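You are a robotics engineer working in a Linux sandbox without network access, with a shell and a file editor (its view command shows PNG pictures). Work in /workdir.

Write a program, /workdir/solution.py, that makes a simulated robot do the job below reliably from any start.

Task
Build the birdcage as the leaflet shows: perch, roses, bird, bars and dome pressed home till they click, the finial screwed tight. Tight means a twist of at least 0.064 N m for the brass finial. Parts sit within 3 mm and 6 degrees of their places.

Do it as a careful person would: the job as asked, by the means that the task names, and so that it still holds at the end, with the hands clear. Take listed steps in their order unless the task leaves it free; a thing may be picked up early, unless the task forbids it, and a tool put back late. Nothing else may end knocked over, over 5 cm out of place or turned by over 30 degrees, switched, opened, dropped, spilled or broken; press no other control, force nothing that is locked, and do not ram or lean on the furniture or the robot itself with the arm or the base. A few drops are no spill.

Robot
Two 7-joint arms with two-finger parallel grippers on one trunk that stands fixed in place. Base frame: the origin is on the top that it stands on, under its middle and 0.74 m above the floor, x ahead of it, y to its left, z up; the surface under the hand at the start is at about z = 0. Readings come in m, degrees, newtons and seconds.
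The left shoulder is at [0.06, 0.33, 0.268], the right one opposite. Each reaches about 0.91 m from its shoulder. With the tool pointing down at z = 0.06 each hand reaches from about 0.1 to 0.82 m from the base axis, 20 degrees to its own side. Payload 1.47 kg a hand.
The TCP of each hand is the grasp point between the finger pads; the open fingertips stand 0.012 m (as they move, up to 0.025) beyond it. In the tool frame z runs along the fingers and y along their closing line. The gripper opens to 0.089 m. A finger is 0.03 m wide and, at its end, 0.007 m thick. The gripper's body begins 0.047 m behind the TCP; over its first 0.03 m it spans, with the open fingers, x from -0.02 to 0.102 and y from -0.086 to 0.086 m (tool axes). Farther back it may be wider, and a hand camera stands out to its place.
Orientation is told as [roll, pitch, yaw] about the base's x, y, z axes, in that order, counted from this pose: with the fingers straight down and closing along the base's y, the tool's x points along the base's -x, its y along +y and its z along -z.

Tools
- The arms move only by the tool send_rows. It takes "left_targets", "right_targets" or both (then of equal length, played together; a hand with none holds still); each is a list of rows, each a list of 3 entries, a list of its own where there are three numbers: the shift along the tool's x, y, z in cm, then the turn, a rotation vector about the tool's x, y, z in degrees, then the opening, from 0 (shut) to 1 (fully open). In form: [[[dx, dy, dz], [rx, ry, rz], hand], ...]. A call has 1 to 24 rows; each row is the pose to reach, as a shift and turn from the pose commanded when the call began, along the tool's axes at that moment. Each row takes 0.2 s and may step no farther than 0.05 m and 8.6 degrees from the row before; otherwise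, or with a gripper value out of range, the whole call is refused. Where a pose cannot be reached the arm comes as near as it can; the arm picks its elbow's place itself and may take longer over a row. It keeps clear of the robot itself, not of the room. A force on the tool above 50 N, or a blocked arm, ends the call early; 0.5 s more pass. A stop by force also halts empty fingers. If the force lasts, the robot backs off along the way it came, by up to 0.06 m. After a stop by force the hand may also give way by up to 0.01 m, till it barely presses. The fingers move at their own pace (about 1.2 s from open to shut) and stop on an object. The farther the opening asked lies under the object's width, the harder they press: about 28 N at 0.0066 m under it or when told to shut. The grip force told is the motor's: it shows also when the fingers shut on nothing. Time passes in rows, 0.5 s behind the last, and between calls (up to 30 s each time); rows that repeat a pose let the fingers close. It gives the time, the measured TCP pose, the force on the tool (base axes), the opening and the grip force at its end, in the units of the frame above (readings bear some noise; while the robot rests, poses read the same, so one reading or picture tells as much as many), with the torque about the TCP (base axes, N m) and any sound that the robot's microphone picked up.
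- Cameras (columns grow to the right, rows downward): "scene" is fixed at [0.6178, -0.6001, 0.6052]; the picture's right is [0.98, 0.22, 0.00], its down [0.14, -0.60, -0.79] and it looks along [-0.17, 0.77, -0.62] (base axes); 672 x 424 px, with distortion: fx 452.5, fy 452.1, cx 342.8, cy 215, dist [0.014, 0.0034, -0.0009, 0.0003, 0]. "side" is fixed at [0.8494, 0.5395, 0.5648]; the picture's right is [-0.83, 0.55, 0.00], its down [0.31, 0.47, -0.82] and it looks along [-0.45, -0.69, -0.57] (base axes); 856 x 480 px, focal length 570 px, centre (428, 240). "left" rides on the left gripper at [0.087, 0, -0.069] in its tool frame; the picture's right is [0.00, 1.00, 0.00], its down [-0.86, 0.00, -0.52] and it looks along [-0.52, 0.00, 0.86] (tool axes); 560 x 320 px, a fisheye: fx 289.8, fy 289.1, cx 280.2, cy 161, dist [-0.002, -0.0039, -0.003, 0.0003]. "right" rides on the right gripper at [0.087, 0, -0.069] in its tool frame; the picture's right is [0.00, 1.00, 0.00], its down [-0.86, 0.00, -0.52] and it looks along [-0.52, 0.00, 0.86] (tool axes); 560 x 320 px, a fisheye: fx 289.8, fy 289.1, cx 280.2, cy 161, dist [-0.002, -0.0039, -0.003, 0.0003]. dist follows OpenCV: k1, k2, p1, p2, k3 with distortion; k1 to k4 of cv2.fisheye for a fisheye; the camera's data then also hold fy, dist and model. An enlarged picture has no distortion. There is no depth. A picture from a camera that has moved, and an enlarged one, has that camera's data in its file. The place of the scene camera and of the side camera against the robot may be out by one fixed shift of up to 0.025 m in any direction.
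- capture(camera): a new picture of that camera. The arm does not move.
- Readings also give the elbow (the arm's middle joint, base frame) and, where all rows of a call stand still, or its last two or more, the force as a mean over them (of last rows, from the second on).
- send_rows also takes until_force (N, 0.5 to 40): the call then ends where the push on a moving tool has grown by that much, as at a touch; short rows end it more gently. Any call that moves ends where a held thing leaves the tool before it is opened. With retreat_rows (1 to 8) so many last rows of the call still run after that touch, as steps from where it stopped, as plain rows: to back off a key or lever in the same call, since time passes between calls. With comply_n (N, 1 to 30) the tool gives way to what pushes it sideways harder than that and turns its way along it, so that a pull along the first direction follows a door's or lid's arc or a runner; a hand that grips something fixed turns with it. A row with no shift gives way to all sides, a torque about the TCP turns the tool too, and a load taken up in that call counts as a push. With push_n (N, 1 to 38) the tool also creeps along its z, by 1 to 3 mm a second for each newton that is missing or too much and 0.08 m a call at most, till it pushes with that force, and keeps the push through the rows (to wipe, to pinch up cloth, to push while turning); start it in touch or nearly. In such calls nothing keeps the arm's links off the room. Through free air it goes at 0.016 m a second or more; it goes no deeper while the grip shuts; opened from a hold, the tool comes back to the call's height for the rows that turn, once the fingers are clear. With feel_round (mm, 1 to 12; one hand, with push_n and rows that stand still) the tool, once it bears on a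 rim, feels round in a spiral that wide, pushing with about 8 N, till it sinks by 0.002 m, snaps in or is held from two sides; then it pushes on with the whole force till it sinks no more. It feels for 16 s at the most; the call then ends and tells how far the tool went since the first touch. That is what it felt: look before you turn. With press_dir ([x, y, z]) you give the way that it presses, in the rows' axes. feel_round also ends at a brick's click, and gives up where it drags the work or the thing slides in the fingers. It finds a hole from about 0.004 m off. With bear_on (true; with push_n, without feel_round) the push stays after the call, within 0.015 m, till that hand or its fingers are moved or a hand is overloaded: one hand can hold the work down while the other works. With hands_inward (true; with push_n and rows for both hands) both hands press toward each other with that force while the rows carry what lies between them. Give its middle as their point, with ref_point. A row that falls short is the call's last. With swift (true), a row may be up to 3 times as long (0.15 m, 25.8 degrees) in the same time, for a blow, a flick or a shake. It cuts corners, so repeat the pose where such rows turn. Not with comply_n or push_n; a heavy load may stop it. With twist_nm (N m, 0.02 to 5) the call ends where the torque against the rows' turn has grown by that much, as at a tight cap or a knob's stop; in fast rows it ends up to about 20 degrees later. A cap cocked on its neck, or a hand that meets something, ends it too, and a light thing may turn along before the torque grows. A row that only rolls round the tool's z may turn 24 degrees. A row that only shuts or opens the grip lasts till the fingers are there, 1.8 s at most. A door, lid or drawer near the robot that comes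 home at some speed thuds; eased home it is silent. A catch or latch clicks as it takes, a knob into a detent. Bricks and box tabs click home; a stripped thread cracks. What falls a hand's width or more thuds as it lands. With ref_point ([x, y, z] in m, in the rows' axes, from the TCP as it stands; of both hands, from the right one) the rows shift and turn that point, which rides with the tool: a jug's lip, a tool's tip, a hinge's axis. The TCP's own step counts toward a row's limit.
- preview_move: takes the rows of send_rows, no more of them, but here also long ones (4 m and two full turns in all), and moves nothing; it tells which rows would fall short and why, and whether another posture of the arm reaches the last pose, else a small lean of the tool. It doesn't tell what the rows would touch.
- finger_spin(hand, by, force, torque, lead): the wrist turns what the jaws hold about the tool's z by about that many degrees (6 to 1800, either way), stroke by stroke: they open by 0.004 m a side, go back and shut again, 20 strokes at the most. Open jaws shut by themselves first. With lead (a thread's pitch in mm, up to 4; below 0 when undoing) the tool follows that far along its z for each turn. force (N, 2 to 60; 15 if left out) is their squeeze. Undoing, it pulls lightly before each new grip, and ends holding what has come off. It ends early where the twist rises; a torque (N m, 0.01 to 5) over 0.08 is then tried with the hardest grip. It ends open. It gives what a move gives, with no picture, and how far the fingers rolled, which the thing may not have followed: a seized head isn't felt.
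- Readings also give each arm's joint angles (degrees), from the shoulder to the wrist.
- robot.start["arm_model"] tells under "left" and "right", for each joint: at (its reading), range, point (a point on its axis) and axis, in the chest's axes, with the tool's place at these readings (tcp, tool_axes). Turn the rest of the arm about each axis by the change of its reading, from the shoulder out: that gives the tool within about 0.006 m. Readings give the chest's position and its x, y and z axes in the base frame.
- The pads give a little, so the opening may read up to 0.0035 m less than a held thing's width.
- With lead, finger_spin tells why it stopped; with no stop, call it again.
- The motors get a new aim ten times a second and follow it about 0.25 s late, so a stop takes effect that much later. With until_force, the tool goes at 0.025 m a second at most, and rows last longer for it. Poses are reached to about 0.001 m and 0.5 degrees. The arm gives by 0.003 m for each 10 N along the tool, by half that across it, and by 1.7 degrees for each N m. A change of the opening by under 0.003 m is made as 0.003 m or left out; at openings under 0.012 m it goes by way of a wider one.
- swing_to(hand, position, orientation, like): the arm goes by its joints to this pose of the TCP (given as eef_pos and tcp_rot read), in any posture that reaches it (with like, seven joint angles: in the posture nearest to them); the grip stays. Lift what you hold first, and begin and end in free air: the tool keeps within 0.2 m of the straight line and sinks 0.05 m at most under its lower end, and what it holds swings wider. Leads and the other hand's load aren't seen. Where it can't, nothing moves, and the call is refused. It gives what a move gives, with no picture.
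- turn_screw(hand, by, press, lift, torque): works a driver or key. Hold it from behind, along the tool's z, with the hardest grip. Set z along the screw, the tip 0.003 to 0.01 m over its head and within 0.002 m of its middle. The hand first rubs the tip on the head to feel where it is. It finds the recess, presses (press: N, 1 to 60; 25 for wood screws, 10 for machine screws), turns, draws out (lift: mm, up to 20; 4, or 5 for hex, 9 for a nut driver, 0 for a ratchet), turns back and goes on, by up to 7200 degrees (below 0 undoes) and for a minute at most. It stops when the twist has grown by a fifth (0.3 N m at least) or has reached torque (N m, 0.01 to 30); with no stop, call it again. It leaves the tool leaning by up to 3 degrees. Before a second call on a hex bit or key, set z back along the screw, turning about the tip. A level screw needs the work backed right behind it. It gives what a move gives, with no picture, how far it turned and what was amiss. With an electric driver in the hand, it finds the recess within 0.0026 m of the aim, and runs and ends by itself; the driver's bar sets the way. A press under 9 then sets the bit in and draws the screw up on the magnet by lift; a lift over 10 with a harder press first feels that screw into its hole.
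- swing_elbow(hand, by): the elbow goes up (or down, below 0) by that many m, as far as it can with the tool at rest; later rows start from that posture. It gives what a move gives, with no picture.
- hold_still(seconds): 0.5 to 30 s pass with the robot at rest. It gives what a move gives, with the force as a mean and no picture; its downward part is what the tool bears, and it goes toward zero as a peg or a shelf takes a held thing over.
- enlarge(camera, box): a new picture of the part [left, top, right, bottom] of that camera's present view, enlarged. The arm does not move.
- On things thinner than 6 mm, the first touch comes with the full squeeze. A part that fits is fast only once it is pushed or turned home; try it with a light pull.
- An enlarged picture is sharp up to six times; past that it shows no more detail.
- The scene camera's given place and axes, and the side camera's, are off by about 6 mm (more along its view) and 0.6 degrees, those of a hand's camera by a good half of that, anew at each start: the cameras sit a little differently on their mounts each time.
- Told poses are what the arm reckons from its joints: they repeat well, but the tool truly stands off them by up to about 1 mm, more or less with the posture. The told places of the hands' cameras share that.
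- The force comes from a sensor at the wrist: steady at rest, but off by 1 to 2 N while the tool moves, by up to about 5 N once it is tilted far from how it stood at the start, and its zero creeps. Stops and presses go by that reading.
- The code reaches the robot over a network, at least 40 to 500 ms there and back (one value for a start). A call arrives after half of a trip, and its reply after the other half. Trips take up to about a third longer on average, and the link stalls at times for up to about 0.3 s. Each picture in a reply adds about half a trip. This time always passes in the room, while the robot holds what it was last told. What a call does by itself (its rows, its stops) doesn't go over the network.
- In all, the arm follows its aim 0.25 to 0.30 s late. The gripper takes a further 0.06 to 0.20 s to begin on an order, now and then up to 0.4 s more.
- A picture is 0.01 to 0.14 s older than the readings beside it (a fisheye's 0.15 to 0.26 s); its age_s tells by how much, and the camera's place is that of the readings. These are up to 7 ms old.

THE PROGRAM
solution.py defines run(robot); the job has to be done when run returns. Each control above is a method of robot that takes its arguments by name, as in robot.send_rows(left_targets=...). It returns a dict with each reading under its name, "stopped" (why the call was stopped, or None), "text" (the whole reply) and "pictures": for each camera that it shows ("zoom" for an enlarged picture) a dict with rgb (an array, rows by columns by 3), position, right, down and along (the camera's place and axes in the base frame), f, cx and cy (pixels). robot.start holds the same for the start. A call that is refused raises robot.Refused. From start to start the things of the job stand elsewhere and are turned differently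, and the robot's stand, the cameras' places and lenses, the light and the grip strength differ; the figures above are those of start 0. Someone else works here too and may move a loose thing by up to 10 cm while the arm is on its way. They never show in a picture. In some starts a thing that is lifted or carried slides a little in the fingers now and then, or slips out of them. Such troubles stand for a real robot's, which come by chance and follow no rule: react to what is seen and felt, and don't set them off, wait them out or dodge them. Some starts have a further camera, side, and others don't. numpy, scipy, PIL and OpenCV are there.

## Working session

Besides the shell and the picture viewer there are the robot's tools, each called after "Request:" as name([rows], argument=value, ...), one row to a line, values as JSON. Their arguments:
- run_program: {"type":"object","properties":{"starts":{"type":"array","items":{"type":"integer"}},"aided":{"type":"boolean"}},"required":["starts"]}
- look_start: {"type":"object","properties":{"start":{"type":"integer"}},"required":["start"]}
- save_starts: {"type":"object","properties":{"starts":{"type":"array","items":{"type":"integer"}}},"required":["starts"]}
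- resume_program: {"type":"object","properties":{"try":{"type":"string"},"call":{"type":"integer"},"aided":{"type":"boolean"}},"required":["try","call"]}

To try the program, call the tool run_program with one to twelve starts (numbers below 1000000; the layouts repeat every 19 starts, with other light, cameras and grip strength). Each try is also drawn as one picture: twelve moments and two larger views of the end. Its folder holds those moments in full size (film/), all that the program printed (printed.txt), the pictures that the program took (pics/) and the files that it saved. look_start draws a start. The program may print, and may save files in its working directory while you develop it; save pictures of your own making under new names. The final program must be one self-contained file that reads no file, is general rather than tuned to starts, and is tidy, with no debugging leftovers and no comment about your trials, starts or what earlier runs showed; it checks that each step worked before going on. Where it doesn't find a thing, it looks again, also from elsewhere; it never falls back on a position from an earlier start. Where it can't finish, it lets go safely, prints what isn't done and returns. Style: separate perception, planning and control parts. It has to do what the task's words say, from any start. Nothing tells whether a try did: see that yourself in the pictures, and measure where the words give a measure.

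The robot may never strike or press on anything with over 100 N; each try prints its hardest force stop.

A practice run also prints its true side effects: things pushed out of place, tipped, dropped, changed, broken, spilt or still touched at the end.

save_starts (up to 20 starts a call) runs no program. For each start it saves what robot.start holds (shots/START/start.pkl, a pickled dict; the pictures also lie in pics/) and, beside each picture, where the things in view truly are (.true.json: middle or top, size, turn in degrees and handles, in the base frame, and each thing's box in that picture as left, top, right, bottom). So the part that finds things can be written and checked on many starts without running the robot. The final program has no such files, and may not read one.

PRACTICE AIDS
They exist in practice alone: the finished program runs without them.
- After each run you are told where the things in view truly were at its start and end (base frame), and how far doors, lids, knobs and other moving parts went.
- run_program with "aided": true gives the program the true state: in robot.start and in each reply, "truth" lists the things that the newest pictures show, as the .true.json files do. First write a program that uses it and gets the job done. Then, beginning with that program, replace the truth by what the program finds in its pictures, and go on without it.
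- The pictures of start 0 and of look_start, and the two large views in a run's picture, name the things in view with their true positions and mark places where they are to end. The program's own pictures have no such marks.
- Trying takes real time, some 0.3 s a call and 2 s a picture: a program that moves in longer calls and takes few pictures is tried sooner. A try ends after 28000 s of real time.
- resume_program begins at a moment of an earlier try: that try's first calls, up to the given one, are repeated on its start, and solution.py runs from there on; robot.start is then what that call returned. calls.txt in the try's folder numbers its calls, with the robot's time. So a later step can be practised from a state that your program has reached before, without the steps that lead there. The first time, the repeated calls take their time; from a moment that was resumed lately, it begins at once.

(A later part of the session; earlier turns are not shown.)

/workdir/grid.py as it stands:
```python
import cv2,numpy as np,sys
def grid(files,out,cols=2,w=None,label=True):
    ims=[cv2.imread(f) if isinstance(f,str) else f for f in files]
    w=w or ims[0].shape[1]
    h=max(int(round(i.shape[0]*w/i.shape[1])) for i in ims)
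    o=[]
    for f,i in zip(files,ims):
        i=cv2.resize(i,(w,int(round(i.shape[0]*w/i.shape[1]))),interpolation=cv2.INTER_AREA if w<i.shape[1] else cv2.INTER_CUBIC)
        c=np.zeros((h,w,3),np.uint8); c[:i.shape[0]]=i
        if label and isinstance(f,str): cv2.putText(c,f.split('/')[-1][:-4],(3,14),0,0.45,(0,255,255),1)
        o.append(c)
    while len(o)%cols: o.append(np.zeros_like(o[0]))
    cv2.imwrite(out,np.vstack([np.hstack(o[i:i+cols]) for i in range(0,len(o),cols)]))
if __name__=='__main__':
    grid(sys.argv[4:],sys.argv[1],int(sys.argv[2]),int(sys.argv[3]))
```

```bash
cd /workdir; grep -v -E '^(right_|chest|left_elbow|left_joint|left_mean|        )' runs/025_start7/log.txt | tr -s ' ' | cut -c1-220 | grep -v "wire dome" | head -150
```

```text
 841 0.0 1 j7 -121.3
 843 1645.8 1 j7 139.7
 845 1650.7 1 peck [0. 0. 0.] 3.384 [-1.1 1.2 4.3] [ 0.25 -0.24 5.62]
 846 1650.7 1 T {'name': 'china bluebird', 'centre': [0.379, 0.005, 0.079], 'yaw': 90.0, 'tilt': 0, 'foot_top_z': [0.059, 0.1]}
 846 1650.7 1 T {'name': 'brass finial', 'centre': [0.379, 0.002, 0.219], 'yaw': 96.0, 'tilt': 0, 'foot_top_z': [0.205, 0.232]}
 847 1652.8 1 loaded [-2.1 1.9 8. ] [ 0.43 -0.58 5.62] [-0.01, 0.04, 0.0]
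 848 1655.2 1 roll 0 83.9 [-2.4 2. 7.9] [ 0.23 -0.38 5.42] [0.12, 0.1, 0.02] 0.024
 849 1657.7 1 roll 0 27.7 [-1.4 1.2 6.6] [0.13 0.12 5.22] [-0.03, 0.04, 0.02] 0.024
 850 1660.1 1 roll 0 -29 [-0.3 1.4 6.4] [0.63 0.02 4.92] [-0.09, -0.02, 0.01] 0.024
 851 1662.5 1 roll 0 -85.1 [-1.2 0.7 7.1] [1.33 0.12 4.52] [-0.11, 0.01, 0.02] 0.024
 852 1665.0 1 roll 0 -140.9 [0.1 0. 5.7] [ 1.33 -0.28 4.32] [-0.08, -0.08, 0.01] 0.024
 855 1667.8 1 T {'name': 'china bluebird', 'centre': [0.379, 0.004, 0.079], 'yaw': 90.0, 'tilt': 0, 'foot_top_z': [0.059, 0.1]}
 855 1667.8 1 T {'name': 'brass finial', 'centre': [0.38, 0.001, 0.218], 'yaw': 176.0, 'tilt': 0, 'foot_top_z': [0.205, 0.232]}
 859 1677.1 1 loaded [-1.3 0.5 8.6] [ 1.03 -0.98 4.32] [0.01, 0.08, 0.02]
 860 1679.5 1 roll 1 83.6 [-0.9 0.8 6.2] [ 0.83 -1.08 4.12] [-0.09, 0.01, 0.01] 0.024
 861 1682.0 1 roll 1 27.3 [-0.3 0.4 6.1] [ 0.73 -0.78 3.92] [-0.08, 0.0, 0.01] 0.024
 862 1684.5 1 roll 1 -29.4 [ 0.2 -0.6 6.3] [ 0.83 -0.18 3.62] [-0.02, 0.03, 0.0] 0.024
 863 1686.9 1 roll 1 -85.5 [-1. 0. 6.5] [ 1.53 -0.28 3.52] [-0.05, -0.04, 0.01] 0.024
 864 1689.3 1 roll 1 -141 [-0.6 0.2 6.6] [ 1.53 -0.48 3.32] [-0.1, -0.07, 0.0] 0.024
 867 1692.6 1 T {'name': 'china bluebird', 'centre': [0.379, 0.004, 0.079], 'yaw': 90.0, 'tilt': 0, 'foot_top_z': [0.059, 0.1]}
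 867 1692.6 1 T {'name': 'brass finial', 'centre': [0.38, 0.001, 0.217], 'yaw': -105.0, 'tilt': 0, 'foot_top_z': [0.204, 0.231]}
 871 1701.7 1 loaded [-1. 0.1 8.3] [ 1.33 -0.98 3.02] [-0.05, 0.01, 0.01]
 872 1704.1 1 roll 2 83.5 [-0.9 1.5 8.3] [ 0.63 -1.08 2.72] [-0.03, -0.07, 0.01] 0.024
 873 1706.5 1 roll 2 27 [-0.5 0.2 6.4] [ 0.63 -0.48 2.62] [-0.14, -0.04, 0.01] 0.024
 874 1708.9 1 roll 2 -29.4 [-0.1 0.8 6.4] [ 0.93 -0.38 2.52] [-0.08, -0.04, 0.01] 0.024
 875 1711.4 1 roll 2 -85.8 [ 0.6 -0.8 5.6] [ 1.13 -0.08 2.32] [0.01, 0.04, 0.0] 0.024
 876 1713.8 1 roll 2 -141.2 [-0.5 -0.3 7.3] [ 1.43 -0.68 2.12] [-0.06, -0.02, -0.02] 0.024
 879 1717.0 1 T {'name': 'china bluebird', 'centre': [0.379, 0.004, 0.079], 'yaw': 90.0, 'tilt': 0, 'foot_top_z': [0.059, 0.1]}
 879 1717.0 1 T {'name': 'brass finial', 'centre': [0.38, 0.001, 0.216], 'yaw': -25.0, 'tilt': 0, 'foot_top_z': [0.203, 0.23]}
 883 1726.3 1 loaded [-0.2 -1.8 8. ] [ 0.83 -1.28 2.52] [-0.03, -0.01, 0.0]
 884 1728.7 1 roll 3 83 [-0.6 -1. 7.9] [ 0.13 -0.88 2.32] [0.07, -0.01, 0.02] 0.024
 885 1731.1 1 roll 3 26.9 [-0.8 -0.5 7. ] [ 0.23 -0.18 2.02] [-0.05, -0.02, 0.01] 0.024
 886 1733.5 1 roll 3 -29.5 [0.2 0.1 6.8] [0.63 0.32 1.82] [-0.12, -0.02, 0.01] 0.024
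 887 1735.9 1 roll 3 -85.3 [ 0.5 -0.2 6.3] [1.43 0.02 1.52] [-0.04, -0.05, 0.0] 0.024
 888 1738.4 1 roll 3 -141.3 [ 0.4 -0.6 6.5] [ 1.63 -0.58 1.72] [-0.1, -0.03, 0.01] 0.024
 891 1741.7 1 T {'name': 'china bluebird', 'centre': [0.379, 0.004, 0.079], 'yaw': 89.0, 'tilt': 0, 'foot_top_z': [0.059, 0.1]}
 891 1741.7 1 T {'name': 'brass finial', 'centre': [0.379, 0.001, 0.216], 'yaw': 56.0, 'tilt': 0, 'foot_top_z': [0.202, 0.229]}
 895 1750.7 1 loaded [-0.2 -1.8 8.2] [ 1.03 -1.08 1.52] [0.01, 0.0, 0.0]
 896 1753.2 1 roll 4 83 [-0.4 -0.3 7. ] [ 0.53 -0.88 1.42] [0.0, 0.03, 0.01] 0.024
 897 1755.6 1 roll 4 26.6 [-0.4 -0.6 7. ] [ 0.23 -0.08 1.02] [0.05, 0.05, 0.0] 0.024
 898 1758.0 1 roll 4 -29.4 [1.2 0.2 7. ] [0.4277 0.2189 0.9162] [0.04, 0.06, 0.0] 0.024
 899 1760.6 1 roll 4 -85.5 [ 0.4 -0.1 6.5] [ 1.43 -0.18 0.62] [-0.06, -0.05, 0.01] 0.024
 900 1763.0 1 roll 4 -141.5 [ 0.8 -1.5 6.5] [ 1.23 -0.58 0.52] [0.06, 0.01, 0.01] 0.024
 903 1766.1 1 T {'name': 'china bluebird', 'centre': [0.379, 0.004, 0.079], 'yaw': 89.0, 'tilt': 0, 'foot_top_z': [0.059, 0.1]}
 903 1766.1 1 T {'name': 'brass finial', 'centre': [0.379, 0.001, 0.215], 'yaw': 136.0, 'tilt': 0, 'foot_top_z': [0.201, 0.228]}
 907 1775.4 1 loaded [-1.8 0.1 8.9] [ 0.7277 -0.8811 0.3162] [0.07, 0.05, 0.01]
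 908 1777.8 1 roll 5 83.4 [-1.1 -0.1 8.7] [ 0.3277 -0.8811 0.1162] [0.0, -0.01, 0.01] 0.024
 909 1780.2 1 roll 5 27 [-0.8 -0.4 6.9] [ 0.1277 -0.4811 -0.1838] [0.0, -0.02, 0.0] 0.024
 910 1782.7 1 roll 5 -29.3 [-0.7 -0.7 6.9] [ 0.6277 -0.1811 -0.2838] [-0.06, -0.04, 0.01] 0.024
 911 1785.1 1 roll 5 -85.4 [ 1.5 -1.3 6.5] [ 0.5277 -0.0811 -0.4838] [0.06, 0.02, 0.02] 0.023
 912 1787.5 1 roll 5 -141.4 [-1. -0.3 7.1] [ 1.23 -0.48 -0.68] [-0.06, -0.04, 0.01] 0.023
 915 1790.8 1 T {'name': 'china bluebird', 'centre': [0.379, 0.004, 0.079], 'yaw': 89.0, 'tilt': 0, 'foot_top_z': [0.059, 0.1]}
 915 1790.8 1 T {'name': 'brass finial', 'centre': [0.38, 0.001, 0.214], 'yaw': -145.0, 'tilt': 0, 'foot_top_z': [0.201, 0.228]}
 919 1799.8 1 loaded [-0.6 -1.3 8.2] [ 0.4277 -0.9811 -0.2838] [-0.01, -0.05, 0.01]
 920 1802.2 1 roll 6 83.1 [-2.2 0.3 9. ] [-0.0723 -0.8811 -0.5838] [0.03, 0.03, 0.0] 0.024
 921 1804.6 1 roll 6 26.7 [-0.7 -0.6 7.3] [ 0.0277 -0.2811 -0.5838] [0.05, 0.0, 0.01] 0.024
 922 1807.0 1 roll 6 -29.6 [ 0.7 -0.1 7.2] [ 0.2277 0.3189 -0.8838] [0.03, 0.04, 0.01] 0.024
 923 1809.5 1 roll 6 -85.5 [ 0.2 -0.5 6.8] [ 1.23 0.12 -0.88] [-0.03, -0.03, 0.01] 0.024
 924 1811.9 1 roll 6 -141.1 [ 1.3 -1. 6.5] [ 1.03 -0.48 -1.18] [-0.09, -0.08, 0.01] 0.024
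 927 1815.2 1 T {'name': 'china bluebird', 'centre': [0.379, 0.004, 0.079], 'yaw': 89.0, 'tilt': 0, 'foot_top_z': [0.059, 0.1]}
 927 1815.2 1 T {'name': 'brass finial', 'centre': [0.379, 0.001, 0.213], 'yaw': -65.0, 'tilt': 0, 'foot_top_z': [0.2, 0.227]}
 931 1824.3 1 loaded [-0.4 -1.1 8.2] [ 0.23 -1.08 -0.98] [-0.1, -0.04, 0.01]
 932 1826.8 1 roll 7 83.4 [-2.1 0.1 8.9] [-0.37 -1.08 -0.98] [0.07, 0.04, 0.01] 0.024
 933 1829.2 1 roll 7 26.9 [-0.8 -0.4 7.4] [-0.37 0.02 -1.38] [0.09, -0.01, 0.02] 0.024
 934 1831.6 1 roll 7 -29.5 [-0.7 -0.7 7.1] [ 0.23 0.72 -1.48] [-0.09, -0.08, 0.02] 0.024
 935 1833.8 1 send_rows stopped in row 5 (left hand): the torque grew by the amount asked; the commanded pose is now the measured one [] 
 935 1833.8 1 roll 7 -60.4 [-0.3 -0.5 1.3] [ 0.43 0.72 -1.58] [-0.02, -0.07, -0.05] 0.024
 935 1833.8 1 time_s: 1833.8
left_eef_pos: [0.3803, 0.0027, 0.2267]
left_tcp_rot: [-0.2, 0.7, 75.2]
left_ft_force: [-0.2, 0.1, 1.5]
left_ft_torque: [-0.02, -0.07, -0.05]
left_grip_width: 0.024
left_gripper_force: 27.6
left joints allow a turn about the tool's z of: [110.0, -230.0]
stopped in row 5 (left hand): the torque grew by the amount asked; the commanded pose is now the measured one
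 936 1833.8 1 T {'name': 'china bluebird', 'centre': [0.379, 0.004, 0.079], 'yaw': 90.0, 'tilt': 0, 'foot_top_z': [0.059, 0.1]}
 936 1833.8 1 T {'name': 'brass finial', 'centre': [0.379, 0.001, 0.213], 'yaw': 97.0, 'tilt': 0, 'foot_top_z': [0.199, 0.226]}
 937 1836.1 1 tight -61.8 [-2.4 1.5 9.2] [ 1.13 0.22 -1.78] [0.06, 0.01, 0.07] 0.024
 938 1837.7 1 tight -64 [-2. 0.5 8.7] [ 1.53 0.22 -1.88] [0.01, -0.03, 0.08] 0.024
 939 1839.4 1 tight -66 [-2.1 0.7 8.8] [ 1.73 -0.38 -2.18] [0.01, -0.03, 0.08] 0.024
 940 1841.0 1 tight -67.8 [-1.1 0.7 8.6] [ 1.73 -0.78 -2.38] [0.08, -0.07, 0.07] 0.024
 941 1842.7 1 tight -70 [-0.2 -1.2 6.3] [ 1.63 -0.48 -2.48] [-0.03, -0.07, 0.06] 0.024
 942 1842.7 1 T {'name': 'china bluebird', 'centre': [0.38, 0.004, 0.079], 'yaw': 89.0, 'tilt': 0, 'foot_top_z': [0.059, 0.1]}
 942 1842.7 1 T {'name': 'brass finial', 'centre': [0.38, 0.0, 0.213], 'yaw': 95.0, 'tilt': 0, 'foot_top_z': [0.199, 0.226]}
 943 1845.0 1 tight -71.9 [-0.3 -1.5 6.5] [ 1.63 -0.58 -2.58] [-0.02, -0.07, 0.04] 0.024
 944 1846.6 1 tight -73.9 [-1.3 -0.2 7. ] [ 1.83 -0.38 -2.68] [0.01, -0.02, 0.05] 0.024
 945 1848.2 1 tight -76 [-0.7 -1.7 6.3] [ 1.63 -0.18 -2.78] [0.05, -0.02, 0.09] 0.024
 946 1849.9 1 tight -77.8 [-1. -1.2 6.5] [ 1.53 0.02 -2.88] [-0.03, -0.08, 0.15] 0.024
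 947 1851.5 1 tight -79.7 [-1.7 -0.1 7.3] [ 1.93 -0.28 -2.98] [-0.04, -0.07, 0.15] 0.024
 948 1851.5 2 T {'name': 'china bluebird', 'centre': [0.381, 0.004, 0.079], 'yaw': 88.0, 'tilt': 0, 'foot_top_z': [0.059, 0.1]}
 948 1851.5 2 T {'name': 'brass finial', 'centre': [0.381, 0.001, 0.213], 'yaw': 93.0, 'tilt': 0, 'foot_top_z': [0.199, 0.226]}
 949 1853.9 2 tight -81.7 [-0.7 0.7 7.4] [ 1.83 -0.18 -3.08] [0.04, -0.05, 0.15] 0.024
 950 1855.5 2 tight -83.6 [-1.8 0.2 7. ] [ 1.63 -0.28 -3.08] [-0.1, -0.11, 0.12] 0.024
 951 1857.2 2 tight -85.8 [ 0. -1.5 6.3] [ 1.83 -0.28 -3.08] [0.03, -0.05, 0.12] 0.024
 952 1858.8 2 tight -87.4 [-0.8 0.2 6.8] [ 1.83 -0.48 -3.18] [-0.04, -0.1, 0.18] 0.024
 953 1860.4 2 tight -89.6 [-0.5 -0.8 6.6] [ 1.93 0.02 -3.18] [-0.08, -0.07, 0.18] 0.024
 954 1860.4 2 T {'name': 'china bluebird', 'centre': [0.381, 0.004, 0.079], 'yaw': 79.0, 'tilt': 0, 'foot_top_z': [0.059, 0.1]}
 954 1860.4 2 T {'name': 'brass finial', 'centre': [0.381, 0.001, 0.213], 'yaw': 84.0, 'tilt': 0, 'foot_top_z': [0.199, 0.226]}
 955 1862.7 2 tight -91.4 [-0.7 0. 6.7] [ 2.13 -0.28 -3.18] [-0.06, -0.13, 0.2] 0.024
 956 1864.4 2 tight -93.7 [-1.5 -0.8 5.7] [ 1.53 0.12 -3.18] [0.08, -0.04, 0.17] 0.024
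 957 1866.0 2 tight -95.4 [-0.3 -0.8 5.5] [ 1.33 -0.18 -3.18] [0.08, 0.0, 0.16] 0.024
 958 1867.6 2 tight -97.6 [-0.9 -0.7 5.4] [ 1.73 0.02 -3.18] [0.04, -0.03, 0.17] 0.024
 959 1869.2 2 tight -99.6 [ 0. -0.8 5.5] [ 1.53 -0.28 -3.28] [0.06, -0.01, 0.13] 0.024
 960 1869.2 2 T {'name': 'china bluebird', 'centre': [0.381, 0.004, 0.079], 'yaw': 69.0, 'tilt': 0, 'foot_top_z': [0.059, 0.1]}
 960 1869.2 2 T {'name': 'brass finial', 'centre': [0.38, 0.001, 0.213], 'yaw': 74.0, 'tilt': 0, 'foot_top_z': [0.199, 0.226]}
 961 1871.6 2 tight -101.6 [ 0.2 -0.6 5.5] [ 1.53 -0.28 -3.28] [0.08, -0.01, 0.13] 0.024
 962 1873.2 2 tight -103.8 [-0.2 -0.5 5.6] [ 1.53 -0.18 -3.28] [0.07, -0.05, 0.17] 0.024
 963 1874.8 2 tight -105.6 [-1.1 -0.7 6. ] [ 1.63 0.02 -3.28] [0.04, -0.02, 0.17] 0.024
 964 1876.5 2 tight -107.8 [-0.3 -0.8 5.8] [ 1.33 -0.18 -3.28] [0.07, -0.01, 0.17] 0.023
 965 1878.1 2 tight -109.5 [-1.1 -0.6 6. ] [ 1.53 0.12 -3.28] [0.05, -0.01, 0.17] 0.023
 966 1878.1 2 T {'name': 'china bluebird', 'centre': [0.381, 0.004, 0.079], 'yaw': 60.0, 'tilt': 0, 'foot_top_z': [0.059, 0.1]}
 966 1878.1 2 T {'name': 'brass finial', 'centre': [0.38, 0.001, 0.213], 'yaw': 65.0, 'tilt': 0, 'foot_top_z': [0.199, 0.226]}
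 967 1880.5 2 tight -111.7 [-0.4 -0.6 6. ] [ 1.23 -0.08 -3.28] [0.03, -0.04, 0.17] 0.023
 968 1882.1 2 tight -113.6 [-0.2 -0.6 5.7] [ 1.53 0.12 -3.28] [0.07, -0.06, 0.17] 0.023
 969 1883.8 2 tight -115.6 [ 0. -0.3 5.4] [ 1.43 -0.18 -3.28] [-0.07, -0.09, 0.17] 0.023
 970 1885.4 2 tight -117.5 [-0.9 -0.7 6.1] [ 1.53 0.22 -3.38] [0.07, -0.03, 0.18] 0.023
 971 1887.0 2 tight -119.7 [-0.7 -0.7 5.9] [ 1.33 0.02 -3.38] [0.1, -0.07, 0.17] 0.023
 972 1887.0 2 T {'name': 'china bluebird', 'centre': [0.381, 0.004, 0.079], 'yaw': 50.0, 'tilt': 0, 'foot_top_z': [0.059, 0.1]}
 972 1887.0 2 T {'name': 'brass finial', 'centre': [0.38, 0.002, 0.213], 'yaw': 55.0, 'tilt': 0, 'foot_top_z': [0.199, 0.226]}
 973 1889.4 2 tight -121.5 [-0.7 -1. 6. ] [ 1.63 0.22 -3.38] [0.07, -0.04, 0.17] 0.023
 974 1891.0 2 tight -123.6 [-0.4 -0.8 5.9] [ 1.13 0.02 -3.38] [0.11, -0.06, 0.17] 0.023
 975 1892.7 2 tight -125.5 [-0.6 -1. 6.1] [ 1.33 0.22 -3.38] [0.07, -0.03, 0.17] 0.023
 976 1894.3 2 tight -127.8 [-1.1 -0.2 6.6] [ 1.33 0.12 -3.38] [0.03, -0.02, 0.19] 0.023
 977 1895.9 2 tight -129.6 [ 0.3 -0.4 6.1] [ 1.33 0.22 -3.38] [0.05, -0.05, 0.15] 0.023
 978 1895.9 2 T {'name': 'china bluebird', 'centre': [0.382, 0.004, 0.079], 'yaw': 40.0, 'tilt': 0, 'foot_top_z': [0.059, 0.1]}
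 978 1895.9 2 T {'name': 'brass finial', 'centre': [0.38, 0.002, 0.213], 'yaw': 45.0, 'tilt': 0, 'foot_top_z': [0.199, 0.226]}
 979 1898.2 2 tight -131.4 [-0.6 -0.6 6.2] [ 1.33 0.32 -3.38] [0.05, -0.02, 0.19] 0.023
 980 1899.9 2 tight -133.7 [-0.1 -1.2 5.9] [ 1.23 -0.38 -3.48] [0.06, 0.01, 0.11] 0.023
 981 1901.5 2 tight -135.5 [-0.7 -0.8 6.5] [ 1.33 -0.28 -3.48] [0.07, -0.06, 0.19] 0.023
 982 1903.2 2 tight -137.3 [-0.7 -0.7 6.3] [ 1.33 -0.08 -3.48] [0.08, -0.05, 0.18] 0.023
 983 1904.8 2 tight -139.4 [-0.3 -0.6 6.1] [ 1.43 0.02 -3.48] [0.03, -0.02, 0.18] 0.023
 984 1904.8 2 T {'name': 'china bluebird', 'centre': [0.382, 0.003, 0.079], 'yaw': 30.0, 'tilt': 0, 'foot_top_z': [0.059, 0.1]}
 984 1904.8 2 T {'name': 'brass finial', 'centre': [0.38, 0.002, 0.213], 'yaw': 35.0, 'tilt': 0, 'foot_top_z': [0.199, 0.226]}
 986 1907.6 2 T {'name': 'china bluebird', 'centre': [0.382, 0.003, 0.079], 'yaw': 30.0, 'tilt': 0, 'foot_top_z': [0.059, 0.1]}
 986 1907.6 2 T {'name': 'brass finial', 'centre': [0.38, 0.002, 0.213], 'yaw': 36.0, 'tilt': 0, 'foot_top_z': [0.199, 0.226]}
 986 1907.6 2 PRINT built 14 time 1908 cpu 2
```

```bash
cd /workdir; ./L 024_start5 | grep -v ' press ' | awk '/step 1/{p=1} p' | head -60; ./L 024_start5 | grep  ' press ' | sed -n 12,50p
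```

```text
 117 211.4 28 step 1
 121 220.0 30 inspect rose True 0.9017 [0.5528 0.0495 0.027 ] [0. 0. 1.] [009]
 124 224.7 30 inspect rose True 0.9017 [0.5554 0.0511 0.021 ] [0. 0. 1.] [010]
 124 224.7 31 pick left 1 True [0.5554 0.0511 0.0455] [ 0. 0. -1.] 0.0437
 128 230.8 31 inspect rose True 0.9017 [0.5552 0.0509 0.0216] [0. 0. 1.] [011]
 132 238.4 31 grasp 0.029 0.0308 2.3 [ 0.1 -0.3 0. ]
 133 239.7 31 grasp 0.0259 0.0305 11.1 [ 0.3 -0.1 0. ]
 147 265.6 32 gauge rose 0.98039836 [ 0.94 0.39 -0.52 -4.18 -0.75 -0.05] [-0.0019 -0.0001 0.019 0. -0. 0. ] [012]
 155 279.3 33 sight 0.98201776 [-0.1325 -0.1296 0.0582 0.2304 -0.0162 0.0879] [013]
 155 279.3 33 ready
 157 284.5 33 peck [0. 0. 0.] 6.861 [ 0.1 0.2 -0.1] [0.16 0.12 2.14]
 179 313.8 33 pressed False [0.26 0.02 1.54]
 180 316.8 33 PRINT The rose did not click.
 181 319.5 33 step 1
 194 343.5 34 gauge rose 0.9882087 [-0.01 -0.02 -0.03 -1.96 -1.33 0.08] [-0.0022 -0.0002 0.02 -0. -0. -0. ] [014]
 202 358.8 35 sight 0.87457544 [-0.508 0.6815 -0.27 0.3602 -0.2064 -0.1665] [015]
 202 358.8 35 ready
 204 364.0 35 peck [0. 0. 0.] 5.887 [-0.2 0.4 2.5] [-0.02 -0.15 3.11]
 223 389.3 35 pressed False [ 0.07 -0.12 3.01]
 224 392.4 35 PRINT The rose did not click.
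 225 395.1 35 step 1
 238 418.8 36 gauge rose 0.9712951 [-0.094 0.0041 0.2268 -0.2047 0.2002 -0.1013] [-0.0035 -0.0002 0.0253 0. -0. 0. ] [016]
 246 432.4 37 sight 0.8649416 [-0.4687 -0.1278 0.2537 -0.1807 -0.0536 -0.2431] [017]
 246 432.4 37 ready
 248 437.6 37 peck [0. 0. 0.] 6.544 [ 0.3 -0.2 0.1] [0.46 0.18 2.47]
 268 464.2 37 pressed False [0.3 0.34 2.26]
 269 467.2 37 PRINT The rose did not click.
 270 470.1 37 step 1
 283 493.9 38 gauge rose 0.9753887 [-0.0088 -0.0163 -0.1149 -0.4967 -0.32 0.027 ] [-0.0041 -0. 0.0257 0. -0. 0. ] [018]
 291 507.6 38 sight 0.81382257 [-0.2212 0.3583 0.0283 0.1866 -0.1685 0.0314] [019]
 291 507.6 38 ready
 293 512.7 38 peck [0. 0. 0.] 5.903 [0.2 0.9 2. ] [-0.18 0.19 3.09]
 313 539.4 38 pressed False [-0.05 0.03 3.1 ]
 314 542.4 39 PRINT The rose did not click.
 315 545.1 39 step 1
 328 568.9 40 gauge rose 0.9776212 [-0.1791 0.2746 0.0258 -0.5258 -0.0302 0.0185] [-0.005 0. 0.0249 0. -0. 0. ] [020]
 336 582.5 40 sight 0.8576688 [-0.7422 0.6068 -0.1475 0.0417 0.0384 -0.1396] [021]
 336 582.5 40 ready
 338 587.7 40 peck [0. 0. 0.] 5.767 [ 0.3 -0.2 1.1] [ 0.27 -0.41 3.24]
 358 614.2 40 pressed False [-0.12 -0.38 3.23]
 359 617.3 40 PRINT The rose did not click.
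 367 642.1 41 PRINT Not fitted: rose, rose, bird, bar, bar, bar, bar, bar, bar, bar, bar, ring, dome, finial.
 367 642.1 41 PRINT built 1 time 642 cpu 41
 158 285.7 33 press [0.1 0. 1.3] [ 0.1 -0.2 -0.4 -0.0653 -0.0757 -0. ]
 159 286.9 33 press [-0.3 0.5 2.8] [ 0.3 0. -0.7 0. 0. 0. ]
 160 288.2 33 press [ 0.1 -0.3 3.9] [ 0.3 0.1 -0.7 -0.141 -0.0104 -0.0008]
 161 289.4 33 press [0.9 0.8 5.5] [ 0.3 0. -0.7 0.1306 0.1515 0.1 ]
 162 290.7 33 press [1.3 0. 6.7] [ 0.3 0. -0.7 -0.0104 0.1411 -0.0006]
 163 291.9 33 press [ 1.1 -0.4 8.3] [ 0.1 0.1 -0.5 -0.1854 -0.3683 0.1011]
 164 293.1 33 press [ 0.4 0.7 11.4] [ 0.2 0. -0.7 -0.2822 -0.02 -0.3018]
 165 294.4 33 press [ 1.7 -0.8 10.5] [ 0.3 0. -0.8 0.0548 0.2168 0.0995]
 166 295.6 33 press [ 0.6 -0.2 13.1] [ 0.2 0. -0.7 0.141 0.0106 0.2006]
 167 296.9 33 press [ 0.2 0.5 15. ] [ 0.2 0. -0.7 0.0652 0.0758 0.2 ]
 168 298.1 33 press [ 1.6 2.3 18.8] [ 0.1 0. -0.7 -0.4131 -0.1714 -0.2021]
 169 299.4 33 press [ 1.4 1.2 18. ] [ 0.1 0. -0.7 -0.272 -0.1613 -0.201 ]
 170 300.6 33 press [ 0.8 -0.3 19.2] [ 0.2 -0.1 -0.7 -0.0655 -0.0756 -0.2 ]
 171 301.8 33 press [ 1. -0.8 20.4] [ 0.1 0. -0.7 -0.2065 -0.0857 -0.2009]
 172 303.1 33 press [ 1.7 0.4 22.3] [ 0.2 0.1 -0.8 -0.2926 0.1201 0.0977]
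 173 304.3 33 press [ 1.3 1.3 24.3] [ 0.2 0.1 -0.9 -0.303 0.2611 0.0972]
 174 305.6 33 press [ 1.1 0.6 25.7] [ 0. 0.1 -0.7 -0.1304 -0.1516 0.2 ]
 175 306.8 33 press [ 0.9 1. 27.3] [ 0.1 -0.1 -0.8 0.141 0.0106 0.2006]
 176 308.1 33 press [ 1.3 0.3 28.3] [ 0.1 0. -0.8 -0.0756 0.0654 -0.1007]
 177 309.3 33 press [ 1.6 -0.3 29.6] [ 0.1 0. -0.8 -0.2821 -0.0205 -0.1018]
 178 310.5 33 press [ 1. 0.2 31.8] [ 0.1 -0.1 -0.7 0.0102 -0.1411 -0.0992]
 205 365.2 35 press [-0.3 0.6 2.5] [ 0. 0. -0.1 0. 0. 0. ]
 206 366.4 35 press [ 0.4 -0.4 3.8] [ 0. 0. -0.1 -0.1405 0.016 -0.0029]
 207 367.7 35 press [-0.3 0.3 5.8] [ 0. 0. -0.1 -0.1405 0.016 -0.0029]
 208 368.9 35 press [-0.6 0.7 9. ] [ 0.1 -0.1 -0.1 -0.046 0.2188 -0.1054]
 209 370.2 35 press [ 0. -0.5 10. ] [ 0.1 0. -0.1 -0.1243 0.1566 -0.1056]
 210 371.4 35 press [ 0.8 0.8 12. ] [ 0. 0. -0.1 -0.1405 0.016 -0.0029]
 211 372.6 35 press [ 1.3 0. 13. ] [-0.1 -0.1 0. 0.0622 -0.0782 0.0028]
 212 373.9 35 press [-0.5 0.1 15.2] [ 0. -0.1 -0.1 0.0783 0.0623 -0. ]
 213 375.1 35 press [ 0.7 0.7 15.2] [ 0. -0.1 -0.1 0. 0. 0. ]
 214 376.4 35 press [ 0.8 0.6 18.1] [ 0. -0.1 -0.1 -0.0783 -0.0623 0. ]
 215 377.6 35 press [ 1.3 -0.2 19.3] [ 0. 0. -0.1 -0.2188 -0.0463 -0.003 ]
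 216 378.9 35 press [ 0.8 0.3 21.3] [ 0. 0. -0.1 -0.281 0.032 -0.0059]
 217 380.1 35 press [ 1.1 -0.3 22.5] [ 0. 0.1 -0.1 -0.3593 -0.0303 -0.0061]
 218 381.4 35 press [ 0.6 0.5 24.3] [ 0. 0. -0.2 -0.2027 0.0942 -0.0058]
 219 382.6 35 press [ 0.1 0.9 24.9] [-0.1 -0.2 -0.1 0.2027 -0.0942 0.0054]
 220 383.8 35 press [ 0.3 0.9 27.6] [-0.1 -0.1 -0.1 0.0622 -0.0782 0.0028]
 221 385.1 35 press [ 0.9 -0.5 28.2] [ 0. 0. -0.1 -0.2188 -0.0463 -0.003 ]
 222 386.3 35 press [ 0.3 0.5 30.6] [ 0. 0. -0.2 -0.2027 0.0942 -0.0058]
```

```bash
cd /workdir; ./L 024_start16 | grep -v ' press ' | awk '/step 1/{p=1} p' | head -50; grep -E 'survey|rose' runs/024_start16/log.txt | head -20;  grep -E 'survey|rose' runs/024_start2/log.txt | head -20; cat dev/off.py dev/t15.py
```

```text
 118 204.8 39 step 1
 123 214.9 39 inspect rose True 0.6713 [0.3881 0.1971 0.022 ] [0. 0. 1.] [009]
 126 221.0 39 inspect rose True 0.6713 [0.3934 0.1962 0.0321] [0. 0. 1.] [010]
 126 221.0 39 pick left 0 True [0.3934 0.1962 0.0566] [ 0. 0. -1.] 0.0437
 130 226.3 40 inspect rose False 0.6713 [0.3934 0.1962 0.0321] [0. 0. 1.] [011]
 130 226.3 40 PRINT The rose is not where it was seen.
 130 226.3 40 step 1
 163 255.5 57 survey [012]
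 163 255.5 57 step 1 surveyed
 168 278.9 57 inspect rose True 0.6419 [0.3977 0.1976 0.0199] [ 0.5157 -0.3957 0.76 ] [013]
 171 283.3 58 inspect rose True 0.6419 [0.3998 0.1949 0.0201] [0. 0. 1.] [014]
 171 283.3 58 pick left 0 True [0.3998 0.1949 0.0447] [ 0. 0. -1.] 0.0437
 175 288.3 58 inspect rose True 0.6419 [0.3996 0.1949 0.0196] [0. 0. 1.] [015]
 177 291.4 58 reach touched 38.67 [0.5 0.2 0.6]
 177 291.4 58 PRINT The left hand met something on its way in.
 177 291.4 58 step 1
 181 297.2 58 inspect rose True 0.8139 [0.3973 0.1962 0.02 ] [ 0.5629 -0.325 0.76 ] [016]
 184 302.7 59 inspect rose True 0.8139 [0.3975 0.1967 0.0204] [ 0.5629 -0.325 0.76 ] [017]
 184 302.7 59 pick left 7 True [0.405 0.1929 0.0456] [-0.5629 0.325 -0.76 ] 0.0397
 188 310.3 59 inspect rose True 0.8139 [0.3975 0.1966 0.0208] [ 0.5629 -0.325 0.76 ] [018]
 192 317.4 59 grasp 0.029 0.0308 6.7 [0.2 0.2 0.2]
 205 339.7 60 gauge rose 0.9552972 [ 0.26 0.73 0.26 -3.22 4.63 0.12] [-0.0032 0.0005 0.0269 0.0001 -0. 0.0001] [019]
 213 352.0 61 sight 0.9849935 [ 0.1242 0.6132 -0.1226 -0.0177 -0.052 -0.8777] [020]
 213 352.0 61 ready
 215 356.8 61 peck [0. 0. 0.] 6.711 [ 0.4 -0.2 0. ] [-0.53 0.18 2.27]
 219 361.4 61 send_rows None ['heard: snap'] 
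 220 362.6 61 pressed True [-0.4654 0.0384 0.2894]
 222 365.5 61 step 2
 222 365.5 61 PRINT No rose is to be seen.
 223 368.4 61 step 2
 255 396.4 79 survey [021]
 255 396.4 79 step 2 surveyed
 255 396.4 79 PRINT No rose is to be seen.
 255 396.4 79 step 2
 287 442.0 97 survey [022]
 287 442.0 97 step 2 surveyed
 287 442.0 97 PRINT No rose is to be seen.
 287 442.0 97 step 2
 319 486.1 114 survey [023]
 319 486.1 114 step 2 surveyed
 319 486.1 114 PRINT No rose is to be seen.
 319 486.1 114 step 2
 351 531.2 132 survey [024]
 351 531.2 132 step 2 surveyed
 351 531.2 132 PRINT No rose is to be seen.
 352 550.9 132 PRINT Not fitted: rose, bird, bar, bar, bar, bar, bar, bar, bar, bar, ring, dome, finial.
 352 550.9 132 PRINT built 2 time 551 cpu 132
  56   71.6    23 survey [003]
        rose 0.74 [388.3 196.7  21.1] [0. 0. 1.]
        rose 0.38 [558.5 293.1  20.4] [0. 0. 1.]
  56   71.6    23 step 0 surveyed
 123  214.9    39 inspect rose True 0.6713 [0.3881 0.1971 0.022 ] [0. 0. 1.] [009]
 126  221.0    39 inspect rose True 0.6713 [0.3934 0.1962 0.0321] [0. 0. 1.] [010]
 130  226.3    40 inspect rose False 0.6713 [0.3934 0.1962 0.0321] [0. 0. 1.] [011]
 130  226.3    40 PRINT The rose is not where it was seen.
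 163  255.5    57 survey [012]
        rose 0.55 [398.4 196.6  19.5] [ 0.4  -0.52  0.76]
 163  255.5    57 step 1 surveyed
 168  278.9    57 inspect rose True 0.6419 [0.3977 0.1976 0.0199] [ 0.5157 -0.3957  0.76  ] [013]
 171  283.3    58 inspect rose True 0.6419 [0.3998 0.1949 0.0201] [0. 0. 1.] [014]
 175  288.3    58 inspect rose True 0.6419 [0.3996 0.1949 0.0196] [0. 0. 1.] [015]
 181  297.2    58 inspect rose True 0.8139 [0.3973 0.1962 0.02  ] [ 0.5629 -0.325   0.76  ] [016]
 184  302.7    59 inspect rose True 0.8139 [0.3975 0.1967 0.0204] [ 0.5629 -0.325   0.76  ] [017]
 188  310.3    59 inspect rose True 0.8139 [0.3975 0.1966 0.0208] [ 0.5629 -0.325   0.76  ] [018]
 205  339.7    60 gauge rose 0.9552972 [ 0.26  0.73  0.26 -3.22  4.63  0.12] [-0.0032  0.0005  0.0269  0.0001 -0.      0.0001] [019]
 222  365.5    61 PRINT No rose is to be seen.
 255  396.4    79 survey [021]
  55   82.1    22 survey [003]
        rose 0.86 [524.7 116.7  26.5] [0. 0. 1.]
  55   82.1    22 step 0 surveyed
 141  282.6    41 inspect rose True 0.9047 [0.5267 0.1179 0.022 ] [0. 0. 1.] [011]
 144  287.7    41 inspect rose True 0.9047 [0.5252 0.1169 0.0257] [0. 0. 1.] [012]
 148  294.5    41 inspect rose True 0.9047 [0.5252 0.1168 0.0258] [0. 0. 1.] [013]
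 165  329.8    42 gauge rose 0.95810765 [ 0.1153 -0.7094 -0.1884  0.015   0.5854 -0.1606] [-0.0026  0.      0.0312  0.     -0.      0.    ] [014]
 182  361.5    43 PRINT No rose is to be seen.
 215  401.6    59 survey [016]
        rose 0.00 [400.3 -21.2  30. ] [-0. -0.  1.]
 215  401.6    59 step 2 surveyed
 215  401.6    59 PRINT No rose is to be seen.
 247  453.6    75 survey [017]
        rose 0.00 [400.5 -21.2  30. ] [-0. -0.  1.]
 247  453.6    75 step 2 surveyed
 247  453.6    75 PRINT No rose is to be seen.
 279  506.1    91 survey [018]
        rose 0.00 [400. -21.  30.] [-0.  0.  1.]
 279  506.1    91 step 2 surveyed
 279  506.1    91 PRINT No rose is to be seen.
"""offline: rebuild a Builder from a state or note dump"""
exec(open("/workdir/dev/lib.py").read())
STOP_AT=99; RESUME=None; _p=print
exec(open('/workdir/dev/wrap.py').read()); print=_p
class Fake:
    Refused=Exception
    def __init__(s,start): s.start=start
def builder(st):
    if isinstance(st,str): st=pickle.load(open(st if st[0]=='/' else '/workdir/runs/'+st,'rb'))
    st=st.get('state',st); b=Builder(Fake(st['start'])); from_state(b,st); return b
def load(run,n):
    d=pickle.load(open(f'/workdir/runs/{run}/n{n:03d}.pkl','rb')); vs=[]
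    for v in d['views']:
        rgb=cv2.imread(f"/workdir/runs/{run}/p{v['index']:03d}.png")[:,:,::-1].copy()
        vs.append(View(Picture(dict(v['data'],rgb=rgb),board_hue(rgb,v['cast'])),v['camera'],np.unpackbits(v['hidden'])[:v['shape'][0]*v['shape'][1]].reshape(v['shape'])))
    d['views']=vs; d['b']=builder(d['state']); return d
exec(open("/workdir/dev/off.py").read())
import sys,collections
b=builder(sys.argv[1]); kind=KINDS[sys.argv[2]]
for t in b.scene.of_kind(kind):
    print(t.middle.round(4),t.place[:3,2].round(2))
    room=Room(b.scene,[t]); best=[]
    for place,(i,g) in itertools.product(kind.alike(t.place),enumerate(GRASPS[kind])):
        tool=place@g.tool
        if tool[2,2]<-0.3:
            o=round(g.width+5*MM,4)
            best.append((min(room.floor_gap(tool,o),room.floor_gap(tool,g.width)),room.gripper_gap(tool,o),i,tool[2,2]))
    best.sort(key=lambda r:-min(r[:2]))
    for r in best[:5]: print(np.array(r[:2])*1000,r[2:])
    t0=time.time(); print(b.plan.picking(t,lambda h,g:0)[0],time.time()-t0)
```

```bash
cd /workdir; awk '/survey \[003\]/{p=1} /step 0 surveyed/{p=0} p' runs/024_start16/log.txt | tr -s ' '; sed -n '/ 118 /,/ 131 /p' runs/024_start16/log.txt | tr -s ' '; ./L 024_start16 0 118 | grep -v ' press ' | tail -22; python3 grid.py v/a.png 1 1400 runs/024_start16/n011_inspect.jpg runs/024_start16/n015_inspect.jpg
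```

```text
 56 71.6 23 survey [003]
 plinth 0.73 [380.6 99.7 19.5] [-0. 0. 1.]
 ring 0.62 [ 475.1 -105. 24.4] [-0. 0. 1.]
 dome 0.62 [460.2 304.3 50.3] [ 0. -0.01 1. ]
 bird 0.62 [524. 43.1 23.7] [ 0.47 0.8 -0.37]
 rose 0.74 [388.3 196.7 21.1] [0. 0. 1.]
 rose 0.38 [558.5 293.1 20.4] [0. 0. 1.]
 finial 0.54 [462.5 475.4 13.5] [-0. -0. 1.]
 perch 0.79 [494.8 -6.3 20.9] [-0.03 -0.99 -0.12]
 bar 0.29 [ 172.9 -559.4 6.1] [ 0.58 0.82 -0. ]
 bar 0.25 [ 209.3 -509.4 6.1] [0.6 0.8 0. ]
 bar 0.18 [175.8 557.9 6.1] [-0.58 0.81 0. ]
 bar 0.18 [212.9 506.7 6.1] [ 0.59 -0.81 0. ]
 stand 0.50 [526.2 216.1 18. ] [-0. -0. 1.]
 stand 0.49 [524.1 13.5 18. ] [-0. -0. 1.]
 stand 0.40 [525.1 153.8 18. ] [-0. 0. 1.]
 stand 0.39 [525.6 85. 18. ] [-0. -0. 1.]
 stand 0.26 [493.2 -26.3 18. ] [-0. 0. 1.]
 stand 0.18 [ 565.2 -575. 7. ] [ 0. -0. 1.]
 118 204.8 39 step 1
 119 205.9 39 route right [0.3803 0.1 0.119 ] [ 0.42 -0.321 0.3 ] [ 0.42 -0.321 0.3 ] [ 42. -28. -32. 127. -15. 78. -44.]
 120 210.7 39 route left [0.42 0.519 0.3 ] [0.3883 0.1967 0.1421] [0.3883 0.1967 0.1421] [ 49. -17. -26. 148. -10. 48. 30.]
 123 214.9 39 inspect rose True 0.6713 [0.3881 0.1971 0.022 ] [0. 0. 1.] [009]
 123 214.9 39 route left [0.3883 0.1967 0.1421] [0.3881 0.1971 0.143 ] [0.3881 0.1971 0.143 ] [ 49. -17. -26. 148. -10. 48. -150.]
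 126 221.0 39 inspect rose True 0.6713 [0.3934 0.1962 0.0321] [0. 0. 1.] [010]
 126 221.0 39 pick left 0 True [0.3934 0.1962 0.0566] [ 0. 0. -1.] 0.0437
 127 223.0 40 route left [0.3881 0.1971 0.143 ] [0.3934 0.1962 0.1016] [0.3934 0.1962 0.1016] [ 49. -10. -28. 150. -7. 39. -93.]
 130 226.3 40 inspect rose False 0.6713 [0.3934 0.1962 0.0321] [0. 0. 1.] [011]
 130 226.3 40 PRINT The rose is not where it was seen.
 130 226.3 40 step 1
 131 228.4 40 route left [0.3934 0.1962 0.1016] [0.4255 0.4365 0.2659] [0.4255 0.4365 0.2659] [ 44. -23. -68. 121. 8. 79. -112.]
 0 0.0 1 step 0
 44 51.4 5 calibrate right 0.98594177 [0.3805 0.0999 0.028 ] [3.04 2.02 4.4 0.07 0.14 0. ] [001]
 56 71.6 6 calibrate left 0.991988 [0.3805 0.0997 0.028 ] [-4.57 2.33 -0.77 -0.24 0.06 0.12] [002]
 56 71.6 23 survey [003]
 56 71.6 23 step 0 surveyed
 60 104.0 30 inspect perch True 0.8705 [ 0.494 -0.0065 0.0212] [-0.0163 -0.994 -0.1082] [004]
 60 104.0 35 pick left 10 False [0.4898 0.0113 0.0443] [ 0.2117 0.1024 -0.972 ] 0.023
 64 115.3 35 inspect perch True 0.8705 [ 0.4949 -0.0066 0.0195] [-0.0394 -0.9973 -0.0619] [005]
 68 122.8 35 grasp 0 0.0176 28.1 [0. 0.2 0.2]
 76 135.3 37 handover 0.7380141 [-0.13 0.23 -0.74 -0.52 2.75 -3.7 ] [006]
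 80 142.6 37 grasp 0 0.0136 28 [0.3 0. 0.1]
 94 168.5 38 gauge perch 0.748693 [ 0.0583 -0.2135 -0.4047 0.2493 -0.1719 -0.0356] [-0.0226 -0.0311 -0.0038 0.0001 -0.0001 -0.0001] [007]
 101 181.2 39 sight 0.988768 [ 0.1307 0.3919 -0.0284 -0.0289 -0.0475 0.2499] [008]
 101 181.2 39 ready
 103 186.7 39 peck [0. 0. 0.] 5.709 [-0.5 -0.1 0.1] [-0.08 0.13 4.29]
 115 200.4 39 send_rows None ['heard: snap'] 
 116 201.9 39 pressed True [-0.69 -1.31 -1.61]
 118 204.8 39 step 1
```

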